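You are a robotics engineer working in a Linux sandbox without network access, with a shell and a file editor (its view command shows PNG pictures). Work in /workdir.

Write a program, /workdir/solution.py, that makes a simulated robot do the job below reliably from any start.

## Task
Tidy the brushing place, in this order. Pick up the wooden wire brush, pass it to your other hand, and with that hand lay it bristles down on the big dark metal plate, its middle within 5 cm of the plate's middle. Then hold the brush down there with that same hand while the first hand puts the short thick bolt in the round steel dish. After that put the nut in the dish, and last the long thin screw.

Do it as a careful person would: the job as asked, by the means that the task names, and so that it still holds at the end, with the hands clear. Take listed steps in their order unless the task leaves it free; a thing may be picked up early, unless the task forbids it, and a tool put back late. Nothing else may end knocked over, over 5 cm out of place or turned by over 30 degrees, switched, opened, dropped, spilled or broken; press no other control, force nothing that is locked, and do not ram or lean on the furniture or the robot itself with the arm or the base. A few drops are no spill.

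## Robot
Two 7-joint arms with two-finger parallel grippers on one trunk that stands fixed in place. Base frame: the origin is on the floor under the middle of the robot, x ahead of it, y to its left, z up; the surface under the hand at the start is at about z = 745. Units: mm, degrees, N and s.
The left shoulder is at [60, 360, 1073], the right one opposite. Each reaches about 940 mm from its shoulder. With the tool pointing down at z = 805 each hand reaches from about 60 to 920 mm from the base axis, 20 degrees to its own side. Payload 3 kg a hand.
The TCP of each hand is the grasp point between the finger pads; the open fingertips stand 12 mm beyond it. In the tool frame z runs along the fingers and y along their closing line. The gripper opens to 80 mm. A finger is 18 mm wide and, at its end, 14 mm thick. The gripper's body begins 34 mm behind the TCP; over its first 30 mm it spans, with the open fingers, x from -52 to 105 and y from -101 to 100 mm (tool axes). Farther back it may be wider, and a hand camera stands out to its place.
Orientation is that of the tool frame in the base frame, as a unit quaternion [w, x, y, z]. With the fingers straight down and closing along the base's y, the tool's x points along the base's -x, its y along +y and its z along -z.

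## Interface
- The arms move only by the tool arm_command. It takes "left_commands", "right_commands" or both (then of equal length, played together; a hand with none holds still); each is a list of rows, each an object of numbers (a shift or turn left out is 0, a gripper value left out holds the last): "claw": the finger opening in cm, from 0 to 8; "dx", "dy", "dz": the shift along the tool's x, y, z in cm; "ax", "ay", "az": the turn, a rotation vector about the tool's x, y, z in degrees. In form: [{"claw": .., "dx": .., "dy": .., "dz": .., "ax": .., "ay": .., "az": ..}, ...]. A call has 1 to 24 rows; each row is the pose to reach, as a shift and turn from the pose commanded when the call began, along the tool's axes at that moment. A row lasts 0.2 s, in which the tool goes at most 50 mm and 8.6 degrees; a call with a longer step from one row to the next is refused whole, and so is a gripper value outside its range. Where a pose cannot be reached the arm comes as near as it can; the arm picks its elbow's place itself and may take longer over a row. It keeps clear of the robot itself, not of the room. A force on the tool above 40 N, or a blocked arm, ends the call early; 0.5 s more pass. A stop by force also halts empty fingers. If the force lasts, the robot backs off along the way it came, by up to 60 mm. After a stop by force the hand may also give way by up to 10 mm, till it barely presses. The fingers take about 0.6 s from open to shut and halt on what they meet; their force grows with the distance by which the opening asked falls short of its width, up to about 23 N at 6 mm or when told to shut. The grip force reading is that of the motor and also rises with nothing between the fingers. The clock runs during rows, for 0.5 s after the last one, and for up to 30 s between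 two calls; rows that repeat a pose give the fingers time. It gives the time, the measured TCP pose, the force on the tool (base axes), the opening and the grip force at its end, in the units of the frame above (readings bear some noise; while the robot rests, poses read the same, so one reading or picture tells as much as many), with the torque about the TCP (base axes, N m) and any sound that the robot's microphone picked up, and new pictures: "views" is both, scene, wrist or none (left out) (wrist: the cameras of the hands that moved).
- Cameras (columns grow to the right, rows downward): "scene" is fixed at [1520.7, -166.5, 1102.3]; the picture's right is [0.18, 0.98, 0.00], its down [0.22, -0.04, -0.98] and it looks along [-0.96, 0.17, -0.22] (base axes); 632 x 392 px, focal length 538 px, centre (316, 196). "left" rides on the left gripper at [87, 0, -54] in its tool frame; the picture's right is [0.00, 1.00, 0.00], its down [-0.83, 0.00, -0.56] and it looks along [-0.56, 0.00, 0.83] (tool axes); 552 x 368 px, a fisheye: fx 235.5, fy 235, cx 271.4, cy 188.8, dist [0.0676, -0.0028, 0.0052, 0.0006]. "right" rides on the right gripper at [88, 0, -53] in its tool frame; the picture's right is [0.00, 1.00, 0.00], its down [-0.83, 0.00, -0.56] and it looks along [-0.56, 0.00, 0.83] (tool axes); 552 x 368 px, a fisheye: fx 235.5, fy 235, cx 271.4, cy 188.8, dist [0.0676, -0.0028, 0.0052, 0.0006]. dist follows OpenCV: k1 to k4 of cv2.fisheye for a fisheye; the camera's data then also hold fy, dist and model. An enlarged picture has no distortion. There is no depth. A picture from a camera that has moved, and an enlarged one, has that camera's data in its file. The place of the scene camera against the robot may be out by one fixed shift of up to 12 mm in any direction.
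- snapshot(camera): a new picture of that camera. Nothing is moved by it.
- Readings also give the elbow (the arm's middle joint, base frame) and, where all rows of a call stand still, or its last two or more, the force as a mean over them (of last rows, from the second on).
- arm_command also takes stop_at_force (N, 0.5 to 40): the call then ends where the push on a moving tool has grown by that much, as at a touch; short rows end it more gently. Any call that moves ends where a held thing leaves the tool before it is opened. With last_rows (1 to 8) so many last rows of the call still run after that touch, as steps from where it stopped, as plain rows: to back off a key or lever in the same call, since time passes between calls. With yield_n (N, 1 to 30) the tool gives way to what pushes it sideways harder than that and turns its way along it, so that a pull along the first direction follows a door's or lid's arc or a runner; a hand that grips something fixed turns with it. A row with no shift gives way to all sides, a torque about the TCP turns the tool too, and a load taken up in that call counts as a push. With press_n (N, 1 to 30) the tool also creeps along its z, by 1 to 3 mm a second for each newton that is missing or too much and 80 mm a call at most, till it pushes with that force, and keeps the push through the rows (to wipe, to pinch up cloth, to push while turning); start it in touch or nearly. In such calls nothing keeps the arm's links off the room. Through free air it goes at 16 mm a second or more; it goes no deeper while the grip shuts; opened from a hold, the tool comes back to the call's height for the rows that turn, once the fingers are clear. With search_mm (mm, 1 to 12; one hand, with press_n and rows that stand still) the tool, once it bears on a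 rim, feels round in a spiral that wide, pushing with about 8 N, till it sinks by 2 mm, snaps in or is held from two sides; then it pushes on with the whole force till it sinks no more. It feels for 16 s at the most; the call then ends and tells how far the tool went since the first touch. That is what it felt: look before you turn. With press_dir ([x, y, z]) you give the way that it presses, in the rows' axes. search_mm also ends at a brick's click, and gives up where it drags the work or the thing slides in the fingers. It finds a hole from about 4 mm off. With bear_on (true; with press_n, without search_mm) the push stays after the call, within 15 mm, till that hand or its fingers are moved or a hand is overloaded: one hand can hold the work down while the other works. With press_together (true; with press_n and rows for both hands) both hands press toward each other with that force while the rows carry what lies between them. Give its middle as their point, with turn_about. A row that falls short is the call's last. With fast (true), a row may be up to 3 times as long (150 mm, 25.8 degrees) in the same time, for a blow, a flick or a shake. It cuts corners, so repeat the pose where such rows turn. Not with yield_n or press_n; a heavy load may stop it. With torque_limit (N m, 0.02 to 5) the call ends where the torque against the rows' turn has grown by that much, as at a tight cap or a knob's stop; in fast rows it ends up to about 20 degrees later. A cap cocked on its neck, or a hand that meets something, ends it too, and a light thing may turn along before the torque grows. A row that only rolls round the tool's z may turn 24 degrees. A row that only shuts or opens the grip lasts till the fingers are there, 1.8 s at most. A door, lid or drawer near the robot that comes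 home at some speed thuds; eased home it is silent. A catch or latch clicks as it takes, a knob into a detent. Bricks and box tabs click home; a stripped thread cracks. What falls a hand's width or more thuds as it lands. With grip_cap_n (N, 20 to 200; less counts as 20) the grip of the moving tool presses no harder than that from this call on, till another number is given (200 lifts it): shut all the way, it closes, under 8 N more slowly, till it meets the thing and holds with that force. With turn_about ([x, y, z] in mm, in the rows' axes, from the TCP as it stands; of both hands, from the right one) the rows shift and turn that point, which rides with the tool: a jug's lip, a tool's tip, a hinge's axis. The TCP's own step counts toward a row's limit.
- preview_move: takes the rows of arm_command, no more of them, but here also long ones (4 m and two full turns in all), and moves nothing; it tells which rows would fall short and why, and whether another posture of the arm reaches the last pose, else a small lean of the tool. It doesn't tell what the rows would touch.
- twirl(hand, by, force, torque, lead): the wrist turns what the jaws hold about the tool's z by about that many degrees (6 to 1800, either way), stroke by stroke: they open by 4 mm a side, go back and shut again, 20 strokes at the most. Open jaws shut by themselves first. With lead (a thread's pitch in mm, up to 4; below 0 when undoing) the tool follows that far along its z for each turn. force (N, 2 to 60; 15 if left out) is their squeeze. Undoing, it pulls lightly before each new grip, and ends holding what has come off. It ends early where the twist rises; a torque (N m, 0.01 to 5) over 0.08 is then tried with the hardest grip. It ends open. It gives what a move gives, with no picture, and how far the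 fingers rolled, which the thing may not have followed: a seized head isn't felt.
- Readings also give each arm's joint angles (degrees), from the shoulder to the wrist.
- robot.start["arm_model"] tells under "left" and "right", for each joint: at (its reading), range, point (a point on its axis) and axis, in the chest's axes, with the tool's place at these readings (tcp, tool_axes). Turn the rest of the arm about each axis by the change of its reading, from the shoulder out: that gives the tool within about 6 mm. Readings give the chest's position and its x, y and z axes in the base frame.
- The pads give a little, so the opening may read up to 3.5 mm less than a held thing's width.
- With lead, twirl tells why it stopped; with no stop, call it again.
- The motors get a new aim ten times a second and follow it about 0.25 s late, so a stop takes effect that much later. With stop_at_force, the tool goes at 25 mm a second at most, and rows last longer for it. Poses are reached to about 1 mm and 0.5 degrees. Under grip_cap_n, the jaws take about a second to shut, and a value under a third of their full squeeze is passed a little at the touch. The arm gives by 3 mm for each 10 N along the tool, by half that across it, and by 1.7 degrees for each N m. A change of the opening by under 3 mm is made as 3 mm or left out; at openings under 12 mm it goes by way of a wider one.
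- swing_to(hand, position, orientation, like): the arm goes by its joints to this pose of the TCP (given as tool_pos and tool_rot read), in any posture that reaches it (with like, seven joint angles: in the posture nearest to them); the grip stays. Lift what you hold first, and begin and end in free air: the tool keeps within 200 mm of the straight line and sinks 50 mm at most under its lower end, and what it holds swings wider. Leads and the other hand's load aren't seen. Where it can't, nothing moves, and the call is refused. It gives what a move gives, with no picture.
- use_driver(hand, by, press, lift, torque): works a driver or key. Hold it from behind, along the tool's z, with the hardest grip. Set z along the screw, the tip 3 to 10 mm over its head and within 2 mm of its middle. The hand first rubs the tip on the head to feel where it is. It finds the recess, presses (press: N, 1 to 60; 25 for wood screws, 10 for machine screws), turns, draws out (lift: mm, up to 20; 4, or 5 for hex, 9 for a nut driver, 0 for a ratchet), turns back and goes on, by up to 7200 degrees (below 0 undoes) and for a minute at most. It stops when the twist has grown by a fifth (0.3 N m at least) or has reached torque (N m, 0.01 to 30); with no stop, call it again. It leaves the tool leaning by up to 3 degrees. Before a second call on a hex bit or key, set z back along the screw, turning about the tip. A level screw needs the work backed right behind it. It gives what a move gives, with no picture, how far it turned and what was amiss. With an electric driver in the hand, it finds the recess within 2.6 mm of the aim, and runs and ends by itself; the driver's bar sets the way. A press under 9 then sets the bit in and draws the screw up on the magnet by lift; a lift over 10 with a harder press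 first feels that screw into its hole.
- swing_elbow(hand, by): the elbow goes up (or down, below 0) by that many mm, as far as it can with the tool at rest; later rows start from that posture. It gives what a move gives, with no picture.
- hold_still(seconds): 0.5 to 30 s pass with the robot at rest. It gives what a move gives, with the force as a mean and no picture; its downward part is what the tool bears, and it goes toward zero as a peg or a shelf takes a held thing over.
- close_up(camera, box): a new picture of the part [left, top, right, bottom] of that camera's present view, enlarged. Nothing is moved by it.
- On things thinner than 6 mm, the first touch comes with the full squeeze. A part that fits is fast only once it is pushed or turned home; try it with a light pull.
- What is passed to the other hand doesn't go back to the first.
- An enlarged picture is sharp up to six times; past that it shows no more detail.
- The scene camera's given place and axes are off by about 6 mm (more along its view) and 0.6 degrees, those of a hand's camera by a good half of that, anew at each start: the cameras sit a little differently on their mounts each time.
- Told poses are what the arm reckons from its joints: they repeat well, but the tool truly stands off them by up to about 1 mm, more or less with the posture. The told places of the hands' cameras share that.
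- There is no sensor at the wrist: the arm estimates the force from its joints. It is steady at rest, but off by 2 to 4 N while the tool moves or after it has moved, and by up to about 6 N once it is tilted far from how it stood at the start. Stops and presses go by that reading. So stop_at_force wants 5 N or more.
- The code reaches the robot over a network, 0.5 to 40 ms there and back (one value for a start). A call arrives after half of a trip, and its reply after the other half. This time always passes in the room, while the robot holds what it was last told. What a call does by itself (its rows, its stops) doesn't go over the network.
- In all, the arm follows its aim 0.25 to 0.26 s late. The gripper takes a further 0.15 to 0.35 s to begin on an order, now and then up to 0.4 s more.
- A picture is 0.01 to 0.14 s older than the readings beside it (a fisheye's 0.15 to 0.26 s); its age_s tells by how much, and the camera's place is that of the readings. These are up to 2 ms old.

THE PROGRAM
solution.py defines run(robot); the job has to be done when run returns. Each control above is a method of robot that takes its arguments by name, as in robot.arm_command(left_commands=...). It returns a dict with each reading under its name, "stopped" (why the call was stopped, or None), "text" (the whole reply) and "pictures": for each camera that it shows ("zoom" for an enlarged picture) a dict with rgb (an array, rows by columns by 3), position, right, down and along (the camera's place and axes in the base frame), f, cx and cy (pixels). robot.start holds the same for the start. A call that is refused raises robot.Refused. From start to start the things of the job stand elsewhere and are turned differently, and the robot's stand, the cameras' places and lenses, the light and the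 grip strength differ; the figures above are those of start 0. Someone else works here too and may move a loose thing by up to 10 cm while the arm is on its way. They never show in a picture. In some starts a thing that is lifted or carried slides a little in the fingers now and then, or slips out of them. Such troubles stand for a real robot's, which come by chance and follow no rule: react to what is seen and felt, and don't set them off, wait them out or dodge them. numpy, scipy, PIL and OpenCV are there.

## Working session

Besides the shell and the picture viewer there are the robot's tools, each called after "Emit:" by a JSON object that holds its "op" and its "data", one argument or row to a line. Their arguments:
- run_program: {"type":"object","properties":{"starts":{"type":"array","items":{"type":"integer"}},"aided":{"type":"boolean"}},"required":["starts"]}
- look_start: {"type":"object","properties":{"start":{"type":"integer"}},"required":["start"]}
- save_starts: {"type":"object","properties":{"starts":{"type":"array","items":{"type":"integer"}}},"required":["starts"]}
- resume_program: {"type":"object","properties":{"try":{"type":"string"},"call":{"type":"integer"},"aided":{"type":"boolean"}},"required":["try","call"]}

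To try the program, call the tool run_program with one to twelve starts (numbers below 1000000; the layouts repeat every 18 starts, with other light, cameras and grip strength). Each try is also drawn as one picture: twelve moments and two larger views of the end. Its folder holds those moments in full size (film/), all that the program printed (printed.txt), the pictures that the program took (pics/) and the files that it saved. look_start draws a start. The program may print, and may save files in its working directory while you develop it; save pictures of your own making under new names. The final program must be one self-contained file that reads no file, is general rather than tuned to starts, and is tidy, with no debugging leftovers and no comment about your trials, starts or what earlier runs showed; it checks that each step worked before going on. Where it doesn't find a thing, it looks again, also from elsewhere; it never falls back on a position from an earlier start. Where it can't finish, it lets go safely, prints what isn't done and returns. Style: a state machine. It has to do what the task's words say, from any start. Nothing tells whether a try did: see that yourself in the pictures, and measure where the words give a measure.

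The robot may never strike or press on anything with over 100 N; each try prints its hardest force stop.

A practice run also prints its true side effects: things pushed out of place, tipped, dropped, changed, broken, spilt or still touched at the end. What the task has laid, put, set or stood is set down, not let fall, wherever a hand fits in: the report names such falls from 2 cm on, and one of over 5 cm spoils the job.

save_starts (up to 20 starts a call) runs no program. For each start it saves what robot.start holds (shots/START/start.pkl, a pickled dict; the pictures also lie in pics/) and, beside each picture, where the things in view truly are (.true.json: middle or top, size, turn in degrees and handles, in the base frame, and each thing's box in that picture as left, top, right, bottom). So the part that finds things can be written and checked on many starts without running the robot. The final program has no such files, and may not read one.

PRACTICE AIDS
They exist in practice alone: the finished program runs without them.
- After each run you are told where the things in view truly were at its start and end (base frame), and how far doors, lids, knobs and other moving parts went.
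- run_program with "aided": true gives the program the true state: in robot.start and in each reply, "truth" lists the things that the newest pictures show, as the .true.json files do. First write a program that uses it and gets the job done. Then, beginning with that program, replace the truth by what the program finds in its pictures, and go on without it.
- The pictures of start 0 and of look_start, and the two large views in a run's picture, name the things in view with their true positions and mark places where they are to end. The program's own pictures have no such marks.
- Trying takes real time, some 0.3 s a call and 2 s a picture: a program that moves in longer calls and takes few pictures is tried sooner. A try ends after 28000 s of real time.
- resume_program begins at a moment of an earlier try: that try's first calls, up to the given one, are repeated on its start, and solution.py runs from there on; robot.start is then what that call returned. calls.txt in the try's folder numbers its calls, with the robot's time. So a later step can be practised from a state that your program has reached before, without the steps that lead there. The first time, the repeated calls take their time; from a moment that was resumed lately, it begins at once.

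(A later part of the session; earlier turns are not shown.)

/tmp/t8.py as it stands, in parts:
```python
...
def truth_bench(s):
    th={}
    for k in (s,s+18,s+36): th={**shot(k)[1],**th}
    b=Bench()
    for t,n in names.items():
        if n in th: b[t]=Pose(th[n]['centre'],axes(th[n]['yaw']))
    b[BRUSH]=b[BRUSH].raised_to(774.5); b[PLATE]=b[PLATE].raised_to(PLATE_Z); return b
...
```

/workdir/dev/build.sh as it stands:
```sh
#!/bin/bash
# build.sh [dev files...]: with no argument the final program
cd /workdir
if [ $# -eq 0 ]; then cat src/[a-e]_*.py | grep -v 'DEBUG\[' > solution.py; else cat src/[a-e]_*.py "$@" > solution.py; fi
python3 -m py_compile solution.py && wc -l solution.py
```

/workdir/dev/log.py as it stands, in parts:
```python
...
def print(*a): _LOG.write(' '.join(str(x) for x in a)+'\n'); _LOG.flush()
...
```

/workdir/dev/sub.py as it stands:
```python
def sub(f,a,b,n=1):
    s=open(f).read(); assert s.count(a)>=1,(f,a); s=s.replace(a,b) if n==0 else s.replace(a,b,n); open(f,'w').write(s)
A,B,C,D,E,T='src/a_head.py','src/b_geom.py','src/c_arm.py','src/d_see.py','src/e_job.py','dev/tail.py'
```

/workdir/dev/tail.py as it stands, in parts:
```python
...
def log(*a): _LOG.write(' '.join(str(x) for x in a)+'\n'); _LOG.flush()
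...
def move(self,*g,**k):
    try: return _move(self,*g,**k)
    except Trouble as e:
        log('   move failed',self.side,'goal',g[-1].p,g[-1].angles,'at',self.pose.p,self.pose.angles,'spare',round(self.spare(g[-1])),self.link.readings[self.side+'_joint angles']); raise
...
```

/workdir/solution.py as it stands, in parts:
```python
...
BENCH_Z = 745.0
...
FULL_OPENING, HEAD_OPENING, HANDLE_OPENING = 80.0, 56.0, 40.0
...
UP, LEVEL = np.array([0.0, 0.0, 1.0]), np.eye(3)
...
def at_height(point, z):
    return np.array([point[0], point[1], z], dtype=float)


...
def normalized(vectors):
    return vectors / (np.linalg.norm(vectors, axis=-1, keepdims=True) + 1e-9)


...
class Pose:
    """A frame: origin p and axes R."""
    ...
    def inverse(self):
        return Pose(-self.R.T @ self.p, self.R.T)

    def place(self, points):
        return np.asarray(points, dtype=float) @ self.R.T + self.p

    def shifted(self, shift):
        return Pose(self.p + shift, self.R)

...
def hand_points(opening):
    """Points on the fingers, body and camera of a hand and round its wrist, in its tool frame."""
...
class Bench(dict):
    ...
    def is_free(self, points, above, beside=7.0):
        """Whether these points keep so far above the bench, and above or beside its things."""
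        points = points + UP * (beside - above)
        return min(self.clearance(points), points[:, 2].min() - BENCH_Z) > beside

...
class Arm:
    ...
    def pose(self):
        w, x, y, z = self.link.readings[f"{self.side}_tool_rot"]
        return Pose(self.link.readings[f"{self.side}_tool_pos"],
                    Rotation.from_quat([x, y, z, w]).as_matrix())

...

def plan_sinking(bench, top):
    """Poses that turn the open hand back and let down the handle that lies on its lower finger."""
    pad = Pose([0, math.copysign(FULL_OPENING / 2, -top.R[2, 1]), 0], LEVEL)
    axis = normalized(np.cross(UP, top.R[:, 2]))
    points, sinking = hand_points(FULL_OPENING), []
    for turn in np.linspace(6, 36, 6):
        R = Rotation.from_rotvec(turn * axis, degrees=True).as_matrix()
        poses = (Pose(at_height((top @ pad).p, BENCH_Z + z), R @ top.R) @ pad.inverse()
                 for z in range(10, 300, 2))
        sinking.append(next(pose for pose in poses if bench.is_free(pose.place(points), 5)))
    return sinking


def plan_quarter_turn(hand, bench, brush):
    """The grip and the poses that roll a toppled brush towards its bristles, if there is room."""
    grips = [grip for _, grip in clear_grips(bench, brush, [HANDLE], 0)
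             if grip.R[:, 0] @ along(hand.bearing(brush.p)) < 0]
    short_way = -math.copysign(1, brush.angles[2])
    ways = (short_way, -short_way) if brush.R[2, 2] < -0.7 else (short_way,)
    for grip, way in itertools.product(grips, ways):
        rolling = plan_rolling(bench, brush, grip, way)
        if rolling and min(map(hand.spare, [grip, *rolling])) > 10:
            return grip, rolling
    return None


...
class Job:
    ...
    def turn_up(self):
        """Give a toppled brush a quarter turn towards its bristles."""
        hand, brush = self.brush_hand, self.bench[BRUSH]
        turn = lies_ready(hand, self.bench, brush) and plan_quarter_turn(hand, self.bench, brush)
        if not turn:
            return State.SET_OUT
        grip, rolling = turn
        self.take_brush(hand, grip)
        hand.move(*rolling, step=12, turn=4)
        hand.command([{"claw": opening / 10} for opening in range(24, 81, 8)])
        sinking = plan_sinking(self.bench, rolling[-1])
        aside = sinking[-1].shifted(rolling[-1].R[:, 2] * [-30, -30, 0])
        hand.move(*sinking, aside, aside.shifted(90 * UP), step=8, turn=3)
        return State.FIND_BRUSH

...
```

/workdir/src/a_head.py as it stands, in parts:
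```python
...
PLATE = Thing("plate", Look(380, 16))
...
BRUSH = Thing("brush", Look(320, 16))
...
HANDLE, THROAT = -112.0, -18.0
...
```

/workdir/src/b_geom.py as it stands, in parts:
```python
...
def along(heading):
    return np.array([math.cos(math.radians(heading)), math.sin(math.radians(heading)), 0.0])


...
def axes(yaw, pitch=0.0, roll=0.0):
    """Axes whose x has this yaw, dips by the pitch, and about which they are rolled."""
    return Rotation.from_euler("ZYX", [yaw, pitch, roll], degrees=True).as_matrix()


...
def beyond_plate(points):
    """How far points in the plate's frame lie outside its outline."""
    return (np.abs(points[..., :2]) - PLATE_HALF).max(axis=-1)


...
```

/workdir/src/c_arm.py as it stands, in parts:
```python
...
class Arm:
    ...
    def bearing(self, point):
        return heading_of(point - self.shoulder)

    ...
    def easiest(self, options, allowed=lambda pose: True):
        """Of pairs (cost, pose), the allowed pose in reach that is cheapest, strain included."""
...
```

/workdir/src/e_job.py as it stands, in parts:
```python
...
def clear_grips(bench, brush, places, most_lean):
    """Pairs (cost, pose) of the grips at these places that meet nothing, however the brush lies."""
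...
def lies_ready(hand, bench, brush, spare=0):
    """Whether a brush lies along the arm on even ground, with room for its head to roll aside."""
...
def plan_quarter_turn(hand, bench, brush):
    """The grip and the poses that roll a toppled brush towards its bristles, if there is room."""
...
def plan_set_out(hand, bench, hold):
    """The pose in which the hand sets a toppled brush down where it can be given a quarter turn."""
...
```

Emit:
{"op": "run_program", "data": {
  "starts": [28,29,30,31,32,33,34,35,36,37,38,39],
  "aided": true
}}

```text
start 28: the program ran to its end; ended at 386 s after 253 calls; force stops 0; side effects: none; picture: runs/026_start28/film.png
truly, at the start (base frame, mm): wire brush middle [838.0, -39.0, 765.0], turned -14.0 degrees; cast plate middle [620.0, 314.0, 753.0], turned -59.0 degrees; short bolt middle [672.0, -170.0, 750.0], turned -90.0 degrees; steel parts dish middle [790.0, -379.0, 766.0], turned -30.0 degrees; steel nut middle [442.0, -377.0, 748.0], turned 84.0 degrees; 75 mm screw middle [588.0, -230.0, 749.0], turned -90.0 degrees
truly, at the end (base frame, mm): wire brush middle [618.0, 311.0, 781.0], turned 90.0 degrees; cast plate middle [620.0, 314.0, 753.0], turned -59.0 degrees; short bolt middle [791.0, -351.0, 764.0], turned -89.0 degrees; steel parts dish middle [790.0, -379.0, 766.0], turned -30.0 degrees; steel nut middle [789.0, -409.0, 762.0], turned 57.0 degrees; 75 mm screw middle [791.0, -380.0, 763.0], turned 85.0 degrees
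While gripping the brush: the brush is no longer where it was seen
While passing the brush: stopped in row 6 (right hand): the held thing left the tool
While putting a part in the dish: stopped in row 3 (right hand): the held thing left the tool
The brush stands on the plate; the bolt, the nut and the screw lie in the dish.

start 29: the program ran to its end; ended at 288 s after 187 calls; force stops 0; side effects: none; picture: runs/026_start29/film.png
truly, at the start (base frame, mm): wire brush middle [413.0, -135.0, 765.0], turned -141.0 degrees; cast plate middle [492.0, 292.0, 753.0], turned 90.0 degrees; short bolt middle [572.0, -220.0, 750.0], turned -90.0 degrees; steel parts dish middle [821.0, -500.0, 766.0], turned 20.0 degrees; steel nut middle [373.0, -269.0, 748.0], turned 63.0 degrees; 75 mm screw middle [488.0, -280.0, 749.0], turned -90.0 degrees
truly, at the end (base frame, mm): wire brush middle [495.0, 292.0, 781.0], turned -91.0 degrees; cast plate middle [492.0, 292.0, 753.0], turned 90.0 degrees; short bolt middle [825.0, -474.0, 764.0], turned -99.0 degrees; steel parts dish middle [821.0, -500.0, 766.0], turned 20.0 degrees; steel nut middle [815.0, -529.0, 762.0], turned -11.0 degrees; 75 mm screw middle [821.0, -501.0, 763.0], turned -100.0 degrees; grease brush middle [800.0, 380.0, 753.0], turned -90.0 degrees
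While passing the brush: stopped in row 8 (right hand): the held thing left the tool
While putting a part in the dish: stopped in row 2 (right hand): the held thing left the tool
The brush stands on the plate; the bolt, the nut and the screw lie in the dish.

start 30: the program ran to its end; ended at 190 s after 131 calls; force stops 0; side effects: none; picture: runs/026_start30/film.png
truly, at the start (base frame, mm): wire brush middle [600.0, -70.0, 765.0], turned 0.0 degrees; cast plate middle [633.0, 146.0, 753.0], turned 3.0 degrees; short bolt middle [572.0, -170.0, 750.0], turned -90.0 degrees; steel parts dish middle [777.0, -299.0, 766.0], turned 165.0 degrees; steel nut middle [589.0, -310.0, 748.0], turned 4.0 degrees; 75 mm screw middle [488.0, -230.0, 749.0], turned -90.0 degrees
truly, at the end (base frame, mm): wire brush middle [636.0, 144.0, 781.0], turned 91.0 degrees; cast plate middle [633.0, 146.0, 753.0], turned 2.0 degrees; short bolt middle [775.0, -273.0, 764.0], turned -83.0 degrees; steel parts dish middle [777.0, -299.0, 766.0], turned 165.0 degrees; steel nut middle [781.0, -328.0, 762.0], turned -26.0 degrees; 75 mm screw middle [779.0, -299.0, 763.0], turned -85.0 degrees; grease brush middle [800.0, 430.0, 753.0], turned -90.0 degrees
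While gripping the brush: the brush is no longer where it was seen
The brush stands on the plate; the bolt, the nut and the screw lie in the dish.

start 31: the program ran to its end; ended at 180 s after 118 calls; force stops 0; side effects: none; picture: runs/026_start31/film.png
truly, at the start (base frame, mm): wire brush middle [859.0, -50.0, 765.0], turned 174.0 degrees; cast plate middle [560.0, 368.0, 753.0], turned 105.0 degrees; short bolt middle [622.0, -120.0, 750.0], turned -90.0 degrees; steel parts dish middle [806.0, -327.0, 766.0], turned 158.0 degrees; steel nut middle [449.0, -385.0, 748.0], turned 102.0 degrees; 75 mm screw middle [538.0, -180.0, 749.0], turned -90.0 degrees
truly, at the end (base frame, mm): wire brush middle [560.0, 369.0, 781.0], turned -91.0 degrees; cast plate middle [560.0, 368.0, 753.0], turned 105.0 degrees; short bolt middle [804.0, -299.0, 764.0], turned -85.0 degrees; steel parts dish middle [806.0, -327.0, 766.0], turned 158.0 degrees; steel nut middle [808.0, -356.0, 762.0], turned 82.0 degrees; 75 mm screw middle [808.0, -327.0, 763.0], turned -87.0 degrees
The brush stands on the plate; the bolt, the nut and the screw lie in the dish.

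start 32: the program ran to its end; ended at 174 s after 118 calls; force stops 0; side effects: none; picture: runs/026_start32/film.png
truly, at the start (base frame, mm): wire brush middle [626.0, -87.0, 765.0], turned 166.0 degrees; cast plate middle [615.0, 298.0, 753.0], turned -120.0 degrees; short bolt middle [672.0, -170.0, 750.0], turned -90.0 degrees; steel parts dish middle [673.0, -406.0, 766.0], turned 103.0 degrees; steel nut middle [540.0, -431.0, 748.0], turned 94.0 degrees; 75 mm screw middle [588.0, -230.0, 749.0], turned -90.0 degrees
truly, at the end (base frame, mm): wire brush middle [611.0, 295.0, 781.0], turned -90.0 degrees; cast plate middle [615.0, 298.0, 753.0], turned -120.0 degrees; short bolt middle [675.0, -379.0, 764.0], turned -92.0 degrees; steel parts dish middle [673.0, -406.0, 766.0], turned 103.0 degrees; steel nut middle [671.0, -438.0, 762.0], turned 69.0 degrees; 75 mm screw middle [674.0, -407.0, 763.0], turned -95.0 degrees
The brush stands on the plate; the bolt, the nut and the screw lie in the dish.

start 33: the program ran to its end; ended at 179 s after 118 calls; force stops 0; side effects: none; picture: runs/026_start33/film.png
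truly, at the start (base frame, mm): wire brush middle [700.0, -20.0, 765.0], turned 0.0 degrees; cast plate middle [667.0, 263.0, 753.0], turned -75.0 degrees; short bolt middle [672.0, -120.0, 750.0], turned -90.0 degrees; steel parts dish middle [845.0, -366.0, 766.0], turned 27.0 degrees; steel nut middle [737.0, -82.0, 748.0], turned 34.0 degrees; 75 mm screw middle [588.0, -180.0, 749.0], turned -90.0 degrees
truly, at the end (base frame, mm): wire brush middle [666.0, 260.0, 781.0], turned 90.0 degrees; cast plate middle [667.0, 263.0, 753.0], turned -75.0 degrees; short bolt middle [831.0, -340.0, 764.0], turned -88.0 degrees; steel parts dish middle [845.0, -366.0, 766.0], turned 27.0 degrees; steel nut middle [834.0, -394.0, 762.0], turned -2.0 degrees; 75 mm screw middle [830.0, -366.0, 763.0], turned -91.0 degrees
The brush stands on the plate; the bolt, the nut and the screw lie in the dish.

start 34: the program ran to its end; ended at 188 s after 118 calls; force stops 0; side effects: none; picture: runs/026_start34/film.png
truly, at the start (base frame, mm): wire brush middle [565.0, -101.0, 765.0], turned -159.0 degrees; cast plate middle [633.0, 192.0, 753.0], turned -6.0 degrees; short bolt middle [672.0, -220.0, 750.0], turned -90.0 degrees; steel parts dish middle [835.0, -450.0, 766.0], turned -54.0 degrees; steel nut middle [453.0, -277.0, 748.0], turned -139.0 degrees; 75 mm screw middle [588.0, -280.0, 749.0], turned -90.0 degrees
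truly, at the end (base frame, mm): wire brush middle [630.0, 192.0, 781.0], turned -90.0 degrees; cast plate middle [633.0, 192.0, 753.0], turned -6.0 degrees; short bolt middle [839.0, -422.0, 764.0], turned -95.0 degrees; steel parts dish middle [835.0, -450.0, 766.0], turned -54.0 degrees; steel nut middle [835.0, -479.0, 762.0], turned 171.0 degrees; 75 mm screw middle [834.0, -451.0, 763.0], turned -97.0 degrees
The brush stands on the plate; the bolt, the nut and the screw lie in the dish.

start 35: the program ran to its end; ended at 179 s after 121 calls; force stops 0; side effects: none; picture: runs/026_start35/film.png
truly, at the start (base frame, mm): wire brush middle [550.0, -100.0, 765.0], turned -1.0 degrees; cast plate middle [504.0, 215.0, 753.0], turned -100.0 degrees; short bolt middle [622.0, -220.0, 750.0], turned -90.0 degrees; steel parts dish middle [800.0, -226.0, 766.0], turned -169.0 degrees; steel nut middle [709.0, -458.0, 748.0], turned 29.0 degrees; 75 mm screw middle [538.0, -280.0, 749.0], turned -90.0 degrees
truly, at the end (base frame, mm): wire brush middle [503.0, 215.0, 781.0], turned 90.0 degrees; cast plate middle [504.0, 215.0, 753.0], turned -100.0 degrees; short bolt middle [792.0, -198.0, 764.0], turned -78.0 degrees; steel parts dish middle [800.0, -226.0, 766.0], turned -169.0 degrees; steel nut middle [805.0, -256.0, 762.0], turned 27.0 degrees; 75 mm screw middle [800.0, -226.0, 763.0], turned -79.0 degrees
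The brush stands on the plate; the bolt, the nut and the screw lie in the dish.

start 36: the program ran to its end; ended at 176 s after 121 calls; force stops 0; side effects: none; picture: runs/026_start36/film.png
truly, at the start (base frame, mm): wire brush middle [671.0, 36.0, 765.0], turned 22.0 degrees; cast plate middle [539.0, 383.0, 753.0], turned 103.0 degrees; short bolt middle [622.0, -70.0, 750.0], turned -90.0 degrees; steel parts dish middle [748.0, -241.0, 766.0], turned 138.0 degrees; steel nut middle [408.0, -300.0, 748.0], turned 65.0 degrees; 75 mm screw middle [538.0, -130.0, 749.0], turned -90.0 degrees
truly, at the end (base frame, mm): wire brush middle [537.0, 381.0, 781.0], turned 90.0 degrees; cast plate middle [539.0, 383.0, 753.0], turned 103.0 degrees; short bolt middle [743.0, -213.0, 764.0], turned -78.0 degrees; steel parts dish middle [748.0, -241.0, 766.0], turned 138.0 degrees; steel nut middle [753.0, -270.0, 762.0], turned 41.0 degrees; 75 mm screw middle [748.0, -239.0, 763.0], turned -80.0 degrees
The brush stands on the plate; the bolt, the nut and the screw lie in the dish.

start 37: the program ran to its end; ended at 169 s after 120 calls; force stops 0; side effects: none; picture: runs/026_start37/film.png
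truly, at the start (base frame, mm): wire brush middle [851.0, -149.0, 765.0], turned -124.0 degrees; cast plate middle [545.0, 257.0, 753.0], turned 73.0 degrees; short bolt middle [622.0, -220.0, 750.0], turned -90.0 degrees; steel parts dish middle [761.0, -492.0, 766.0], turned 24.0 degrees; steel nut middle [730.0, -333.0, 748.0], turned 145.0 degrees; 75 mm screw middle [538.0, -280.0, 749.0], turned -90.0 degrees
truly, at the end (base frame, mm): wire brush middle [542.0, 257.0, 781.0], turned -90.0 degrees; cast plate middle [545.0, 257.0, 753.0], turned 73.0 degrees; short bolt middle [765.0, -465.0, 764.0], turned -98.0 degrees; steel parts dish middle [761.0, -492.0, 766.0], turned 24.0 degrees; steel nut middle [757.0, -521.0, 762.0], turned 107.0 degrees; 75 mm screw middle [762.0, -492.0, 763.0], turned -101.0 degrees
The brush stands on the plate; the bolt, the nut and the screw lie in the dish.

start 38: the program ran to its end; ended at 183 s after 118 calls; force stops 0; side effects: none; picture: runs/026_start38/film.png
truly, at the start (base frame, mm): wire brush middle [657.0, -95.0, 765.0], turned -168.0 degrees; cast plate middle [523.0, 215.0, 753.0], turned 76.0 degrees; short bolt middle [622.0, -170.0, 750.0], turned -90.0 degrees; steel parts dish middle [907.0, -194.0, 766.0], turned 112.0 degrees; steel nut middle [417.0, -296.0, 748.0], turned -95.0 degrees; 75 mm screw middle [538.0, -230.0, 749.0], turned -90.0 degrees
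truly, at the end (base frame, mm): wire brush middle [520.0, 215.0, 781.0], turned -90.0 degrees; cast plate middle [523.0, 215.0, 753.0], turned 76.0 degrees; short bolt middle [880.0, -174.0, 764.0], turned -77.0 degrees; steel parts dish middle [905.0, -196.0, 766.0], turned 114.0 degrees; steel nut middle [890.0, -226.0, 762.0], turned -106.0 degrees; 75 mm screw middle [887.0, -199.0, 763.0], turned -79.0 degrees
The brush stands on the plate; the bolt, the nut and the screw lie in the dish.

start 39: the program ran to its end; ended at 181 s after 120 calls; force stops 0; side effects: none; picture: runs/026_start39/film.png
truly, at the start (base frame, mm): wire brush middle [789.0, -88.0, 765.0], turned -171.0 degrees; cast plate middle [534.0, 224.0, 753.0], turned -101.0 degrees; short bolt middle [572.0, -170.0, 750.0], turned -90.0 degrees; steel parts dish middle [592.0, -410.0, 766.0], turned -15.0 degrees; steel nut middle [392.0, -86.0, 748.0], turned 83.0 degrees; 75 mm screw middle [488.0, -230.0, 749.0], turned -90.0 degrees
truly, at the end (base frame, mm): wire brush middle [534.0, 223.0, 781.0], turned -90.0 degrees; cast plate middle [534.0, 224.0, 753.0], turned -101.0 degrees; short bolt middle [593.0, -382.0, 764.0], turned -93.0 degrees; steel parts dish middle [592.0, -410.0, 766.0], turned -15.0 degrees; steel nut middle [589.0, -438.0, 762.0], turned -8.0 degrees; 75 mm screw middle [592.0, -410.0, 763.0], turned -95.0 degrees; grease brush middle [800.0, 430.0, 753.0], turned -90.0 degrees
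The brush stands on the plate; the bolt, the nut and the screw lie in the dish.
```

```bash
cd /workdir; for s in 28 29; do grep -E "^[0-9]+s|!!" runs/026_start$s/log.txt | sed 's/ wR.*brush \[/ [/' | cut -c1-70 | awk '{printf "%s; ", $0}' | cut -c1-1500; echo; echo; done; grep -h "swung" runs/026_*/log.txt | wc -l; grep -h -E "move failed" runs/026_*/log.txt | cut -c1-150
```

```text
0s SURVEY [838.0, -39.0, 765.0] -14.0 0; 13s FIND_BRUSH [838.0, -39.0, 765.0] -14.0 0; 20s GRIP_BRUSH [838.0, -39.0, 765.0] -14.0 0; 20s DRAW_NEARER [838.0, -39.0, 765.0] -14.0 0; 34s FIND_BRUSH [758.0, -40.0, 765.0] -14.0 0; 43s GRIP_BRUSH [758.0, -40.0, 765.0] -14.0 0;   !! Trouble the brush is no longer where it was seen; 48s RECOVER [710.0, -83.0, 765.0] -10.0 0; 50s FIND_BRUSH [710.0, -83.0, 765.0] -10.0 0; 61s GRIP_BRUSH [710.0, -83.0, 765.0] -10.0 0; 69s PASS_BRUSH [711.0, -82.0, 765.0] -10.0 0;   !! Trouble stopped in row 6 (right hand): the held thing left the to; 71s RECOVER [685.0, -131.0, 763.0] -8.0 179; 74s FIND_BRUSH [685.0, -131.0, 763.0] -8.0 178; 84s TURN_UP [685.0, -131.0, 763.0] -8.0 178; 84s SET_OUT [685.0, -131.0, 763.0] -8.0 178; 84s DRAW_NEARER [685.0, -131.0, 763.0] -8.0 178; 98s FIND_BRUSH [628.0, -74.0, 763.0] -8.0 178; 106s TURN_UP [628.0, -74.0, 763.0] -8.0 178; 131s FIND_BRUSH [624.0, -124.0, 759.0] -20.0 83; 141s TURN_UP [624.0, -124.0, 759.0] -20.0 83; 141s SET_OUT [624.0, -124.0, 759.0] -20.0 83; 160s FIND_BRUSH [596.0, -128.0, 759.0] 26.0 83; 167s TURN_UP [596.0, -128.0, 759.0] 26.0 83; 191s FIND_BRUSH [608.0, -156.0, 777.0] 28.0 0; 206s GRIP_BRUSH [610.0, -155.0, 765.0] 28.0 0; 214s PASS_BRUSH [610.0, -155.0, 765.0] 28.0 0; 238s LAY_BRUSH [599.0, -58.0, 805.0] 90.0 0; 248s CHECK_BRUSH [617.0, 311.0, 781.0] 90.0 0; 254s HOLD_DOWN [617.0, 311.0, 781.0] 90.0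 0; 266s FIND_PART [618.0, 311.0, 781.0] 90.0 0; 270s GRIP_PART [618.0, 311.0, 781.0] 90


0s SURVEY [413.0, -135.0, 765.0] -141.0 0; 16s FIND_BRUSH [413.0, -135.0, 765.0] -141.0 0; 22s GRIP_BRUSH [413.0, -135.0, 765.0] -141.0 0; 32s PASS_BRUSH [413.0, -135.0, 765.0] -141.0 0;   !! Trouble stopped in row 8 (right hand): the held thing left the to; 34s RECOVER [455.0, -99.0, 759.0] -138.0 83; 37s FIND_BRUSH [455.0, -99.0, 759.0] -138.0 83; 50s TURN_UP [455.0, -99.0, 759.0] -138.0 83; 50s SET_OUT [455.0, -99.0, 759.0] -138.0 83; 67s FIND_BRUSH [536.0, -97.0, 759.0] -132.0 83; 74s TURN_UP [536.0, -97.0, 759.0] -132.0 83; 99s FIND_BRUSH [561.0, -113.0, 765.0] -132.0 2; 113s GRIP_BRUSH [560.0, -114.0, 765.0] -132.0 0; 121s PASS_BRUSH [560.0, -114.0, 765.0] -132.0 0; 141s LAY_BRUSH [599.0, 53.0, 796.0] -90.0 5; 150s CHECK_BRUSH [494.0, 292.0, 781.0] -90.0 0; 156s HOLD_DOWN [494.0, 292.0, 781.0] -90.0 0; 167s FIND_PART [494.0, 292.0, 781.0] -90.0 0; 171s GRIP_PART [494.0, 292.0, 781.0] -90.0 0; 181s PUT_PART [494.0, 292.0, 781.0] -90.0 0;   !! Trouble stopped in row 2 (right hand): the held thing left the to; 182s RECOVER [494.0, 292.0, 781.0] -90.0 0; 185s CHECK_PART [494.0, 292.0, 781.0] -90.0 0; 191s FIND_PART [495.0, 292.0, 781.0] -90.0 0; 194s GRIP_PART [495.0, 292.0, 781.0] -90.0 0; 205s PUT_PART [495.0, 292.0, 781.0] -90.0 0; 217s CHECK_PART [495.0, 292.0, 781.0] -90.0 0; 219s RELEASE [495.0, 292.0, 781.0] -90.0 0; 224s FIND_PART [495.0, 292.0, 781.0] -91.0 0; 228s GRIP_PART [495.0, 292.0, 781.0] -91.0 0; 237s PUT_PART [495.0, 292.0, 781.0] -91.0 0; 250s CHECK_PART


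23
   move failed right goal [600.  -45.5 816.1] [-90.   14.1 179.9] at [697.3 -76.1 817.5] [-169.1   14.2 -179.7] spare 135 [24.5, 40.9, -0.5, 102.7, -8
   move failed right goal [ 787.7 -378.5  807.6] [178.6   0.  180. ] at [ 632.6 -264.5  807.7] [ 179.7   -0.3 -180. ] spare 65 [-9.0, 31.5, 17.8, 119.
   move failed right goal [600.7 -45.2 816.7] [ -89.8   19.9 -179.8] at [ 449.8 -132.7  816.9] [-119.3   19.9  179.9] spare 135 [-83.8, -29.5, 121.7, 
   move failed right goal [ 571.2 -220.5  807.9] [-179.8    0.2 -179.9] at [ 570.9 -220.6  807.2] [-179.9    0.2 -179.9] spare 90 [-1.0, 25.2, 14.8, 1
```

View /workdir/runs/026_start38/film.png

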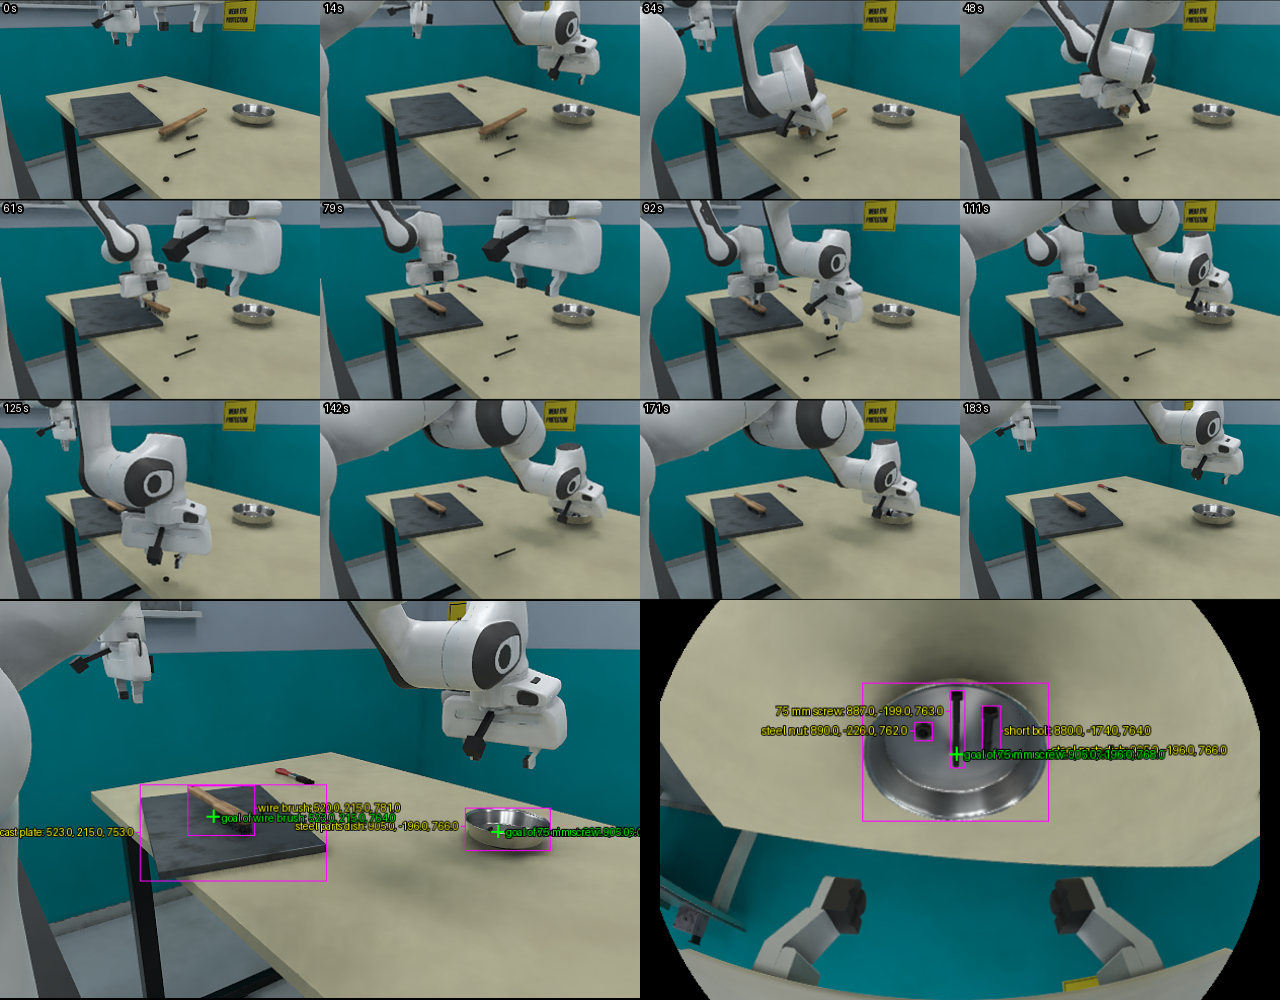

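```bash
cd /workdir; dev/build.sh; cp solution.py dev/good_v2.py; cp -r src /tmp/src_v5; cat > /tmp/ed.py <<'EOF'
exec(open('/workdir/dev/sub.py').read())
s=open(E).read()
a=s.index('def plan_sinking'); b=s.index('def plan_quarter_turn')
s=s[:a]+'''def plan_sinking(bench, top):
    """Poses that let down the handle lying on the lower finger, and draw that from under it."""
    pad = Pose([0, math.copysign(FULL_OPENING / 2, -top.R[2, 1]), 0], LEVEL)
    ahead = normalized(at_height(top.R[:, 2], 0))
    steps = [(turn, 0) for turn in range(6, 37, 6)] + [(36, back) for back in range(10, 51, 10)]
    points, sinking = hand_points(FULL_OPENING), []
    for turn, back in steps:
        R = Rotation.from_rotvec(turn * np.cross(UP, ahead), degrees=True).as_matrix() @ top.R
        poses = (Pose(at_height((top @ pad).p - back * ahead, BENCH_Z + z), R) @ pad.inverse()
                 for z in range(10, 300, 2))
        sinking.append(next(pose for pose in poses if bench.is_free(pose.place(points), 5)))
    return sinking


'''+s[b:]
open(E,'w').write(s)
sub(E,'''        aside = sinking[-1].shifted(rolling[-1].R[:, 2] * [-30, -30, 0])
        hand.move(*sinking, aside, aside.shifted(90 * UP), step=8, turn=3)
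''','''        hand.move(*sinking, sinking[-1].shifted(UP * 90), step=8, turn=3)
''')
EOF
python3 /tmp/ed.py; sed -i 's/^SEED=2;/Job.hold_down=lambda self: State.DONE\nSEED=3;/' dev/drop.py; tail -2 dev/drop.py; dev/build.sh dev/tail.py dev/drop.py
```

```text
1303 solution.py
Job.hold_down=lambda self: State.DONE
SEED=3; NDROP=1; MOST_TRIES=12
1426 solution.py
```

Emit:
{"op": "run_program", "data": {
  "starts": [18,19,20,22,24,26,31,33,34,35],
  "aided": true
}}

```text
start 18: the program ran to its end; ended at 233 s after 138 calls; force stops 0; side effects: none; picture: runs/027_start18/film.png
truly, at the start (base frame, mm): wire brush middle [671.0, 36.0, 765.0], turned 22.0 degrees; cast plate middle [539.0, 383.0, 753.0], turned 103.0 degrees; short bolt middle [622.0, -70.0, 750.0], turned -90.0 degrees; steel parts dish middle [748.0, -241.0, 766.0], turned 138.0 degrees; steel nut middle [408.0, -300.0, 748.0], turned 65.0 degrees; 75 mm screw middle [538.0, -130.0, 749.0], turned -90.0 degrees
truly, at the end (base frame, mm): wire brush middle [537.0, 390.0, 781.0], turned 90.0 degrees; cast plate middle [539.0, 383.0, 753.0], turned 103.0 degrees; short bolt middle [623.0, -70.0, 750.0], turned -90.0 degrees; steel parts dish middle [748.0, -241.0, 766.0], turned 138.0 degrees; steel nut middle [408.0, -300.0, 748.0], turned 65.0 degrees; 75 mm screw middle [534.0, -149.0, 749.0], turned 76.0 degrees
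While passing the brush: dropped on purpose
While laying the brush on the plate: dropped on purpose
The brush stands on the plate; the bolt, the nut and the screw lie in the dish.

start 19: the program ran to its end; ended at 272 s after 169 calls; force stops 0; side effects: none; picture: runs/027_start19/film.png
truly, at the start (base frame, mm): wire brush middle [851.0, -149.0, 765.0], turned -124.0 degrees; cast plate middle [545.0, 257.0, 753.0], turned 73.0 degrees; short bolt middle [622.0, -220.0, 750.0], turned -90.0 degrees; steel parts dish middle [761.0, -492.0, 766.0], turned 24.0 degrees; steel nut middle [730.0, -333.0, 748.0], turned 145.0 degrees; 75 mm screw middle [538.0, -280.0, 749.0], turned -90.0 degrees
truly, at the end (base frame, mm): wire brush middle [547.0, 262.0, 781.0], turned -90.0 degrees; cast plate middle [545.0, 257.0, 753.0], turned 73.0 degrees; short bolt middle [622.0, -220.0, 750.0], turned -90.0 degrees; steel parts dish middle [761.0, -492.0, 766.0], turned 24.0 degrees; steel nut middle [730.0, -333.0, 748.0], turned 145.0 degrees; 75 mm screw middle [538.0, -280.0, 749.0], turned -90.0 degrees
While passing the brush: dropped on purpose
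While making room for the toppled brush: the brush is no longer where it was seen
While laying the brush on the plate: dropped on purpose
The brush stands on the plate; the bolt, the nut and the screw lie in the dish.

start 20: the program ran to its end; ended at 260 s after 165 calls; force stops 0; side effects: none; picture: runs/027_start20/film.png
truly, at the start (base frame, mm): wire brush middle [657.0, -95.0, 765.0], turned -168.0 degrees; cast plate middle [523.0, 215.0, 753.0], turned 76.0 degrees; short bolt middle [622.0, -170.0, 750.0], turned -90.0 degrees; steel parts dish middle [907.0, -194.0, 766.0], turned 112.0 degrees; steel nut middle [417.0, -296.0, 748.0], turned -95.0 degrees; 75 mm screw middle [538.0, -230.0, 749.0], turned -90.0 degrees
truly, at the end (base frame, mm): wire brush middle [522.0, 210.0, 781.0], turned -89.0 degrees; cast plate middle [523.0, 215.0, 753.0], turned 76.0 degrees; short bolt middle [622.0, -170.0, 750.0], turned -90.0 degrees; steel parts dish middle [907.0, -194.0, 766.0], turned 112.0 degrees; steel nut middle [417.0, -296.0, 748.0], turned -95.0 degrees; 75 mm screw middle [538.0, -230.0, 749.0], turned -90.0 degrees
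While gripping the brush: the brush is no longer where it was seen
While passing the brush: dropped on purpose
While laying the brush on the plate: dropped on purpose
The brush stands on the plate; the bolt, the nut and the screw lie in the dish.

start 22: the program ran to its end; ended at 222 s after 133 calls; force stops 0; side effects: none; picture: runs/027_start22/film.png
truly, at the start (base frame, mm): wire brush middle [845.0, -71.0, 765.0], turned 4.0 degrees; cast plate middle [557.0, 252.0, 753.0], turned 21.0 degrees; short bolt middle [622.0, -220.0, 750.0], turned -90.0 degrees; steel parts dish middle [839.0, -267.0, 766.0], turned -68.0 degrees; steel nut middle [480.0, -144.0, 748.0], turned -157.0 degrees; 75 mm screw middle [538.0, -280.0, 749.0], turned -90.0 degrees
truly, at the end (base frame, mm): wire brush middle [561.0, 256.0, 781.0], turned 90.0 degrees; cast plate middle [557.0, 252.0, 753.0], turned 21.0 degrees; short bolt middle [620.0, -245.0, 750.0], turned -136.0 degrees; steel parts dish middle [839.0, -267.0, 766.0], turned -68.0 degrees; steel nut middle [480.0, -144.0, 748.0], turned -157.0 degrees; 75 mm screw middle [538.0, -280.0, 749.0], turned -90.0 degrees; grease brush middle [850.0, 380.0, 753.0], turned -90.0 degrees
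While passing the brush: dropped on purpose
While laying the brush on the plate: dropped on purpose
The brush stands on the plate; the bolt, the nut and the screw lie in the dish.

start 24: the program ran to its end; ended at 232 s after 144 calls; force stops 0; side effects: none; picture: runs/027_start24/film.png
truly, at the start (base frame, mm): wire brush middle [884.0, -202.0, 765.0], turned -165.0 degrees; cast plate middle [634.0, 298.0, 753.0], turned -91.0 degrees; short bolt middle [622.0, -220.0, 750.0], turned -90.0 degrees; steel parts dish middle [766.0, -480.0, 766.0], turned 48.0 degrees; steel nut middle [493.0, -153.0, 748.0], turned 119.0 degrees; 75 mm screw middle [538.0, -280.0, 749.0], turned -90.0 degrees; grease brush middle [850.0, 380.0, 753.0], turned -90.0 degrees
truly, at the end (base frame, mm): wire brush middle [633.0, 302.0, 781.0], turned -90.0 degrees; cast plate middle [634.0, 298.0, 753.0], turned -91.0 degrees; short bolt middle [622.0, -220.0, 750.0], turned -90.0 degrees; steel parts dish middle [766.0, -480.0, 766.0], turned 48.0 degrees; steel nut middle [493.0, -153.0, 748.0], turned 119.0 degrees; 75 mm screw middle [538.0, -280.0, 749.0], turned -90.0 degrees; grease brush middle [850.0, 380.0, 753.0], turned -90.0 degrees
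While gripping the brush: the brush is no longer where it was seen
While passing the brush: dropped on purpose
While laying the brush on the plate: dropped on purpose
The brush stands on the plate; the bolt, the nut and the screw lie in the dish.

start 26: the program ran to its end; ended at 293 s after 179 calls; force stops 0; side effects: none; picture: runs/027_start26/film.png
truly, at the start (base frame, mm): wire brush middle [583.0, -40.0, 765.0], turned -11.0 degrees; cast plate middle [875.0, 187.0, 753.0], turned 180.0 degrees; short bolt middle [672.0, -120.0, 750.0], turned -90.0 degrees; steel parts dish middle [814.0, -398.0, 766.0], turned -60.0 degrees; steel nut middle [494.0, -144.0, 748.0], turned 67.0 degrees; 75 mm screw middle [588.0, -180.0, 749.0], turned -90.0 degrees
truly, at the end (base frame, mm): wire brush middle [874.0, 188.0, 781.0], turned 111.0 degrees; cast plate middle [875.0, 187.0, 753.0], turned 180.0 degrees; short bolt middle [672.0, -120.0, 750.0], turned -90.0 degrees; steel parts dish middle [814.0, -398.0, 766.0], turned -60.0 degrees; steel nut middle [494.0, -144.0, 748.0], turned 67.0 degrees; 75 mm screw middle [588.0, -180.0, 749.0], turned -90.0 degrees; grease brush middle [900.0, 480.0, 753.0], turned -90.0 degrees
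While passing the brush: dropped on purpose
While laying the brush on the plate: dropped on purpose
The brush stands on the plate; the bolt, the nut and the screw lie in the dish.

start 31: the program ran to its end; ended at 279 s after 158 calls; force stops 0; side effects: none; picture: runs/027_start31/film.png
truly, at the start (base frame, mm): wire brush middle [859.0, -50.0, 765.0], turned 174.0 degrees; cast plate middle [560.0, 368.0, 753.0], turned 105.0 degrees; short bolt middle [622.0, -120.0, 750.0], turned -90.0 degrees; steel parts dish middle [806.0, -327.0, 766.0], turned 158.0 degrees; steel nut middle [449.0, -385.0, 748.0], turned 102.0 degrees; 75 mm screw middle [538.0, -180.0, 749.0], turned -90.0 degrees
truly, at the end (base frame, mm): wire brush middle [558.0, 373.0, 781.0], turned -90.0 degrees; cast plate middle [560.0, 368.0, 753.0], turned 105.0 degrees; short bolt middle [624.0, -123.0, 750.0], turned -83.0 degrees; steel parts dish middle [806.0, -327.0, 766.0], turned 158.0 degrees; steel nut middle [449.0, -385.0, 748.0], turned 102.0 degrees; 75 mm screw middle [538.0, -180.0, 749.0], turned -90.0 degrees; grease brush middle [850.0, 480.0, 753.0], turned -90.0 degrees
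While passing the brush: dropped on purpose
While laying the brush on the plate: dropped on purpose
The brush stands on the plate; the bolt, the nut and the screw lie in the dish.

start 33: the program ran to its end; ended at 126 s after 79 calls; force stops 0; side effects: none; picture: runs/027_start33/film.png
truly, at the start (base frame, mm): wire brush middle [700.0, -20.0, 765.0], turned 0.0 degrees; cast plate middle [667.0, 263.0, 753.0], turned -75.0 degrees; short bolt middle [672.0, -120.0, 750.0], turned -90.0 degrees; steel parts dish middle [845.0, -366.0, 766.0], turned 27.0 degrees; steel nut middle [737.0, -82.0, 748.0], turned 34.0 degrees; 75 mm screw middle [588.0, -180.0, 749.0], turned -90.0 degrees
truly, at the end (base frame, mm): wire brush middle [666.0, 264.0, 781.0], turned 91.0 degrees; cast plate middle [667.0, 263.0, 753.0], turned -75.0 degrees; short bolt middle [672.0, -120.0, 750.0], turned -90.0 degrees; steel parts dish middle [845.0, -366.0, 766.0], turned 27.0 degrees; steel nut middle [737.0, -82.0, 748.0], turned 34.0 degrees; 75 mm screw middle [588.0, -180.0, 749.0], turned -90.0 degrees
While passing the brush: dropped on purpose
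While laying the brush on the plate: stopped in row 12 (left hand): the held thing left the tool
The brush stands on the plate; the bolt, the nut and the screw lie in the dish.

start 34: the program ran to its end; ended at 336 s after 211 calls; force stops 0; side effects: none; picture: runs/027_start34/film.png
truly, at the start (base frame, mm): wire brush middle [565.0, -101.0, 765.0], turned -159.0 degrees; cast plate middle [633.0, 192.0, 753.0], turned -6.0 degrees; short bolt middle [672.0, -220.0, 750.0], turned -90.0 degrees; steel parts dish middle [835.0, -450.0, 766.0], turned -54.0 degrees; steel nut middle [453.0, -277.0, 748.0], turned -139.0 degrees; 75 mm screw middle [588.0, -280.0, 749.0], turned -90.0 degrees
truly, at the end (base frame, mm): wire brush middle [540.0, -36.0, 766.0], turned -126.0 degrees; cast plate middle [633.0, 192.0, 753.0], turned -6.0 degrees; short bolt middle [672.0, -220.0, 750.0], turned -90.0 degrees; steel parts dish middle [835.0, -450.0, 766.0], turned -54.0 degrees; steel nut middle [453.0, -277.0, 748.0], turned -139.0 degrees; 75 mm screw middle [588.0, -280.0, 749.0], turned -90.0 degrees
While passing the brush: dropped on purpose
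Stopped because finding the brush was tried 12 times. Not done: passing the brush, laying the brush on the plate, putting the bolt in the dish, putting the nut in the dish, putting the screw in the dish.

start 35: the program ran to its end; ended at 191 s after 124 calls; force stops 0; side effects: none; picture: runs/027_start35/film.png
truly, at the start (base frame, mm): wire brush middle [550.0, -100.0, 765.0], turned -1.0 degrees; cast plate middle [504.0, 215.0, 753.0], turned -100.0 degrees; short bolt middle [622.0, -220.0, 750.0], turned -90.0 degrees; steel parts dish middle [800.0, -226.0, 766.0], turned -169.0 degrees; steel nut middle [709.0, -458.0, 748.0], turned 29.0 degrees; 75 mm screw middle [538.0, -280.0, 749.0], turned -90.0 degrees
truly, at the end (base frame, mm): wire brush middle [502.0, 221.0, 781.0], turned 89.0 degrees; cast plate middle [504.0, 215.0, 753.0], turned -100.0 degrees; short bolt middle [622.0, -220.0, 750.0], turned -90.0 degrees; steel parts dish middle [800.0, -226.0, 766.0], turned -169.0 degrees; steel nut middle [709.0, -458.0, 748.0], turned 29.0 degrees; 75 mm screw middle [538.0, -280.0, 749.0], turned -90.0 degrees
While passing the brush: dropped on purpose
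While laying the brush on the plate: dropped on purpose
The brush stands on the plate; the bolt, the nut and the screw lie in the dish.
```

```bash
cd /workdir; grep -E "RESULT.*(FIND_BRUSH|TROUBLE)|DROP|touch" runs/027_start34/log.txt | cut -c1-110 | head -40; grep "spot r brush" runs/027_start34/log.txt | tail -4 | cut -c1-140; for d in runs/027_start*; do echo $d $(grep -E "RESULT.*(FIND_BRUSH|TROUBLE)" $d/log.txt | awk '{print substr($2,1,4) ":" $4 "@" int($7)}' | tr '\n' ' '); done
```

```text
   touch right None [ 471.7 -138.3  774.8] w 56.0
  DROP right [578.9 -61.  830. ] [ -89.4   16.3 -141.9]
   touch right None [691.3  70.6 774.6] w 39.7
RESULT draw_nearer FIND_BRUSH 85 [623.0, -19.0, 767.0] -102.0
   touch right None [616.8  -1.  770.1] w 40.1
   touch right None [539.6 -14.6 770.2] w 13.5
RESULT set_out FIND_BRUSH 85 [539.0, -34.0, 766.0] -126.0
   touch right None [542.9 -14.  767.9] w 39.5
   touch right None [539.3 -15.  770.3] w 13.7
RESULT set_out FIND_BRUSH 85 [539.0, -37.0, 766.0] -126.0
   touch right None [542.1 -15.8 767.6] w 39.5
   touch right None [540.1 -14.8 770.4] w 13.7
RESULT set_out FIND_BRUSH 85 [538.0, -37.0, 766.0] -126.0
   touch right None [541.3 -16.1 767.8] w 39.5
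   touch right None [540.1 -15.3 770.1] w 13.7
RESULT set_out FIND_BRUSH 85 [538.0, -36.0, 766.0] -127.0
   touch right None [539.2 -17.8 767.5] w 39.5
   touch right None [539.8 -15.7 769.6] w 13.7
RESULT set_out FIND_BRUSH 85 [541.0, -35.0, 766.0] -126.0
   touch right None [543.  -15.3 766.9] w 39.5
   touch right None [540.1 -14.5 770. ] w 13.7
RESULT set_out FIND_BRUSH 85 [540.0, -35.0, 766.0] -126.0
   touch right None [542.2 -15.1 767.6] w 39.7
   touch right None [540.6 -15.  770.2] w 13.7
RESULT set_out FIND_BRUSH 85 [538.0, -35.0, 766.0] -127.0
   touch right None [539.8 -16.5 767. ] w 39.5
   touch right None [540.6 -14.3 770.4] w 13.7
RESULT set_out FIND_BRUSH 85 [542.0, -36.0, 766.0] -126.0
   touch right None [544.1 -15.  767. ] w 39.5
   touch right None [540.3 -14.6 769.9] w 13.7
RESULT set_out FIND_BRUSH 85 [541.0, -36.0, 766.0] -126.0
   touch right None [543.  -17.  766.8] w 39.5
   touch right None [539.6 -14.9 770.4] w 13.7
RESULT set_out FIND_BRUSH 85 [540.0, -36.0, 766.0] -126.0
   spot r brush [533.2 -29.5 766.5] [-126.    3.   83.] ERR [-0.4 -0.3 -0.7] [-3.   0.2 -2. ] tilt 85 0.94 [4791, 2797]
   spot r brush [531.3 -29.7 766.5] [-126.9    3.    83. ] ERR [-0.2 -0.3 -0.9] [-3.   0.3 -2. ] tilt 85 0.94 [4768, 2906]
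   spot r brush [534.3 -31.1 766.5] [-125.9    3.    83. ] ERR [ 0.5 -0.3 -0.3] [-3.   0.4 -2. ] tilt 85 0.95 [4867, 2923]
   spot r brush [532.9 -31.7 766.5] [-125.8    3.    83. ] ERR [ 1.3 -0.3 -0.4] [-3.   0.5 -2. ] tilt 85 0.94 [4791, 2874]
runs/027_start18 turn:0@765 set_:83@759 turn:3@765
runs/027_start19 draw:178@763 set_:178@763 turn:83@759 set_:the@0 turn:3@768
runs/027_start20 set_:85@766 turn:0@765 set_:83@775 turn:0@781
runs/027_start22 draw:0@765 turn:83@759 turn:5@765
runs/027_start24 draw:85@766 set_:85@766 turn:0@765
runs/027_start26 set_:83@759 turn:0@765 set_:178@763 turn:83@759 turn:0@765
runs/027_start31 draw:83@759 set_:83@759 turn:30@769 set_:83@759 turn:0@765
runs/027_start33
runs/027_start34 draw:85@767 set_:85@766 set_:85@766 set_:85@766 set_:85@766 set_:85@766 set_:85@766 set_:85@766 set_:85@766 set_:85@766 set_:85@766
runs/027_start35 set_:83@759 turn:1@771
```

```bash
cd /workdir; grep -E "spot . (plate|dish)" runs/027_start34/log.txt | tail -3 | cut -c1-100; cat > /tmp/dbg.py <<'EOF'
exec(open('/tmp/t8.py').read().split("if __name__")[0])
import re
b=truth_bench(16)
l=[x for x in open('runs/027_start34/log.txt') if 'spot l plate' in x][-1]; v=[float(x) for x in re.findall(r'-?\d+\.?\d*',l)]
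b[PLATE]=Pose(v[:3],axes(v[3]))
for p,a in (([533.2,-29.5,766.5],[-126,3,83]),([531.3,-29.7,766.5],[-126.9,3,83])):
    b[BRUSH]=br=Pose(p,axes(*a))
    print('ready',lies_ready(R,b,br),'align',br.R[:,0]@along(R.bearing(br.p)),'grips',len(clear_grips(b,br,[HANDLE],0)),'turn',plan_quarter_turn(R,b,br) is not None,'beyond plate at handle',beyond_plate(b[PLATE].inverse().place(br.place([HANDLE,0,0]))))
    g=R.easiest(clear_grips(b,br,[THROAT],25)); h=br.inverse()@g; c=plan_set_out(R,b,h); t=c@h.inverse(); print('set out',t.p,t.angles,beyond_plate(b[PLATE].inverse().place(t.place([HANDLE,0,0]))),[g.p for _,g in clear_grips(b,t,[HANDLE],0)])
EOF
python3 /tmp/dbg.py
```

```text
   spot l dish [ 833.2 -445.5  787. ] [0. 0. 0.] ERR [-1.8  4.5] 0.68
   spot l plate [630.6 192.5 761. ] [174.   0.   0.] ERR [-2.4  0.5] 0.83
   spot r dish [ 833.5 -450.4  787. ] [0. 0. 0.] ERR [-1.5 -0.4] 0.98
ready True align -0.9438353456499262 grips 2 turn False beyond plate at handle -10.896984065466228
set out [530.  -30.  772.4] [-124.9    0.    83. ] -11.230537344247551 [array([590.9,  64.1, 775. ]), array([590.9,  64.1, 775. ])]
ready True align -0.9493420273024853 grips 2 turn False beyond plate at handle -9.609121696999068
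set out [530.  -30.  772.4] [-124.9    0.    83. ] -11.230537344247551 [array([590.9,  64.1, 775. ]), array([590.9,  64.1, 775. ])]
```

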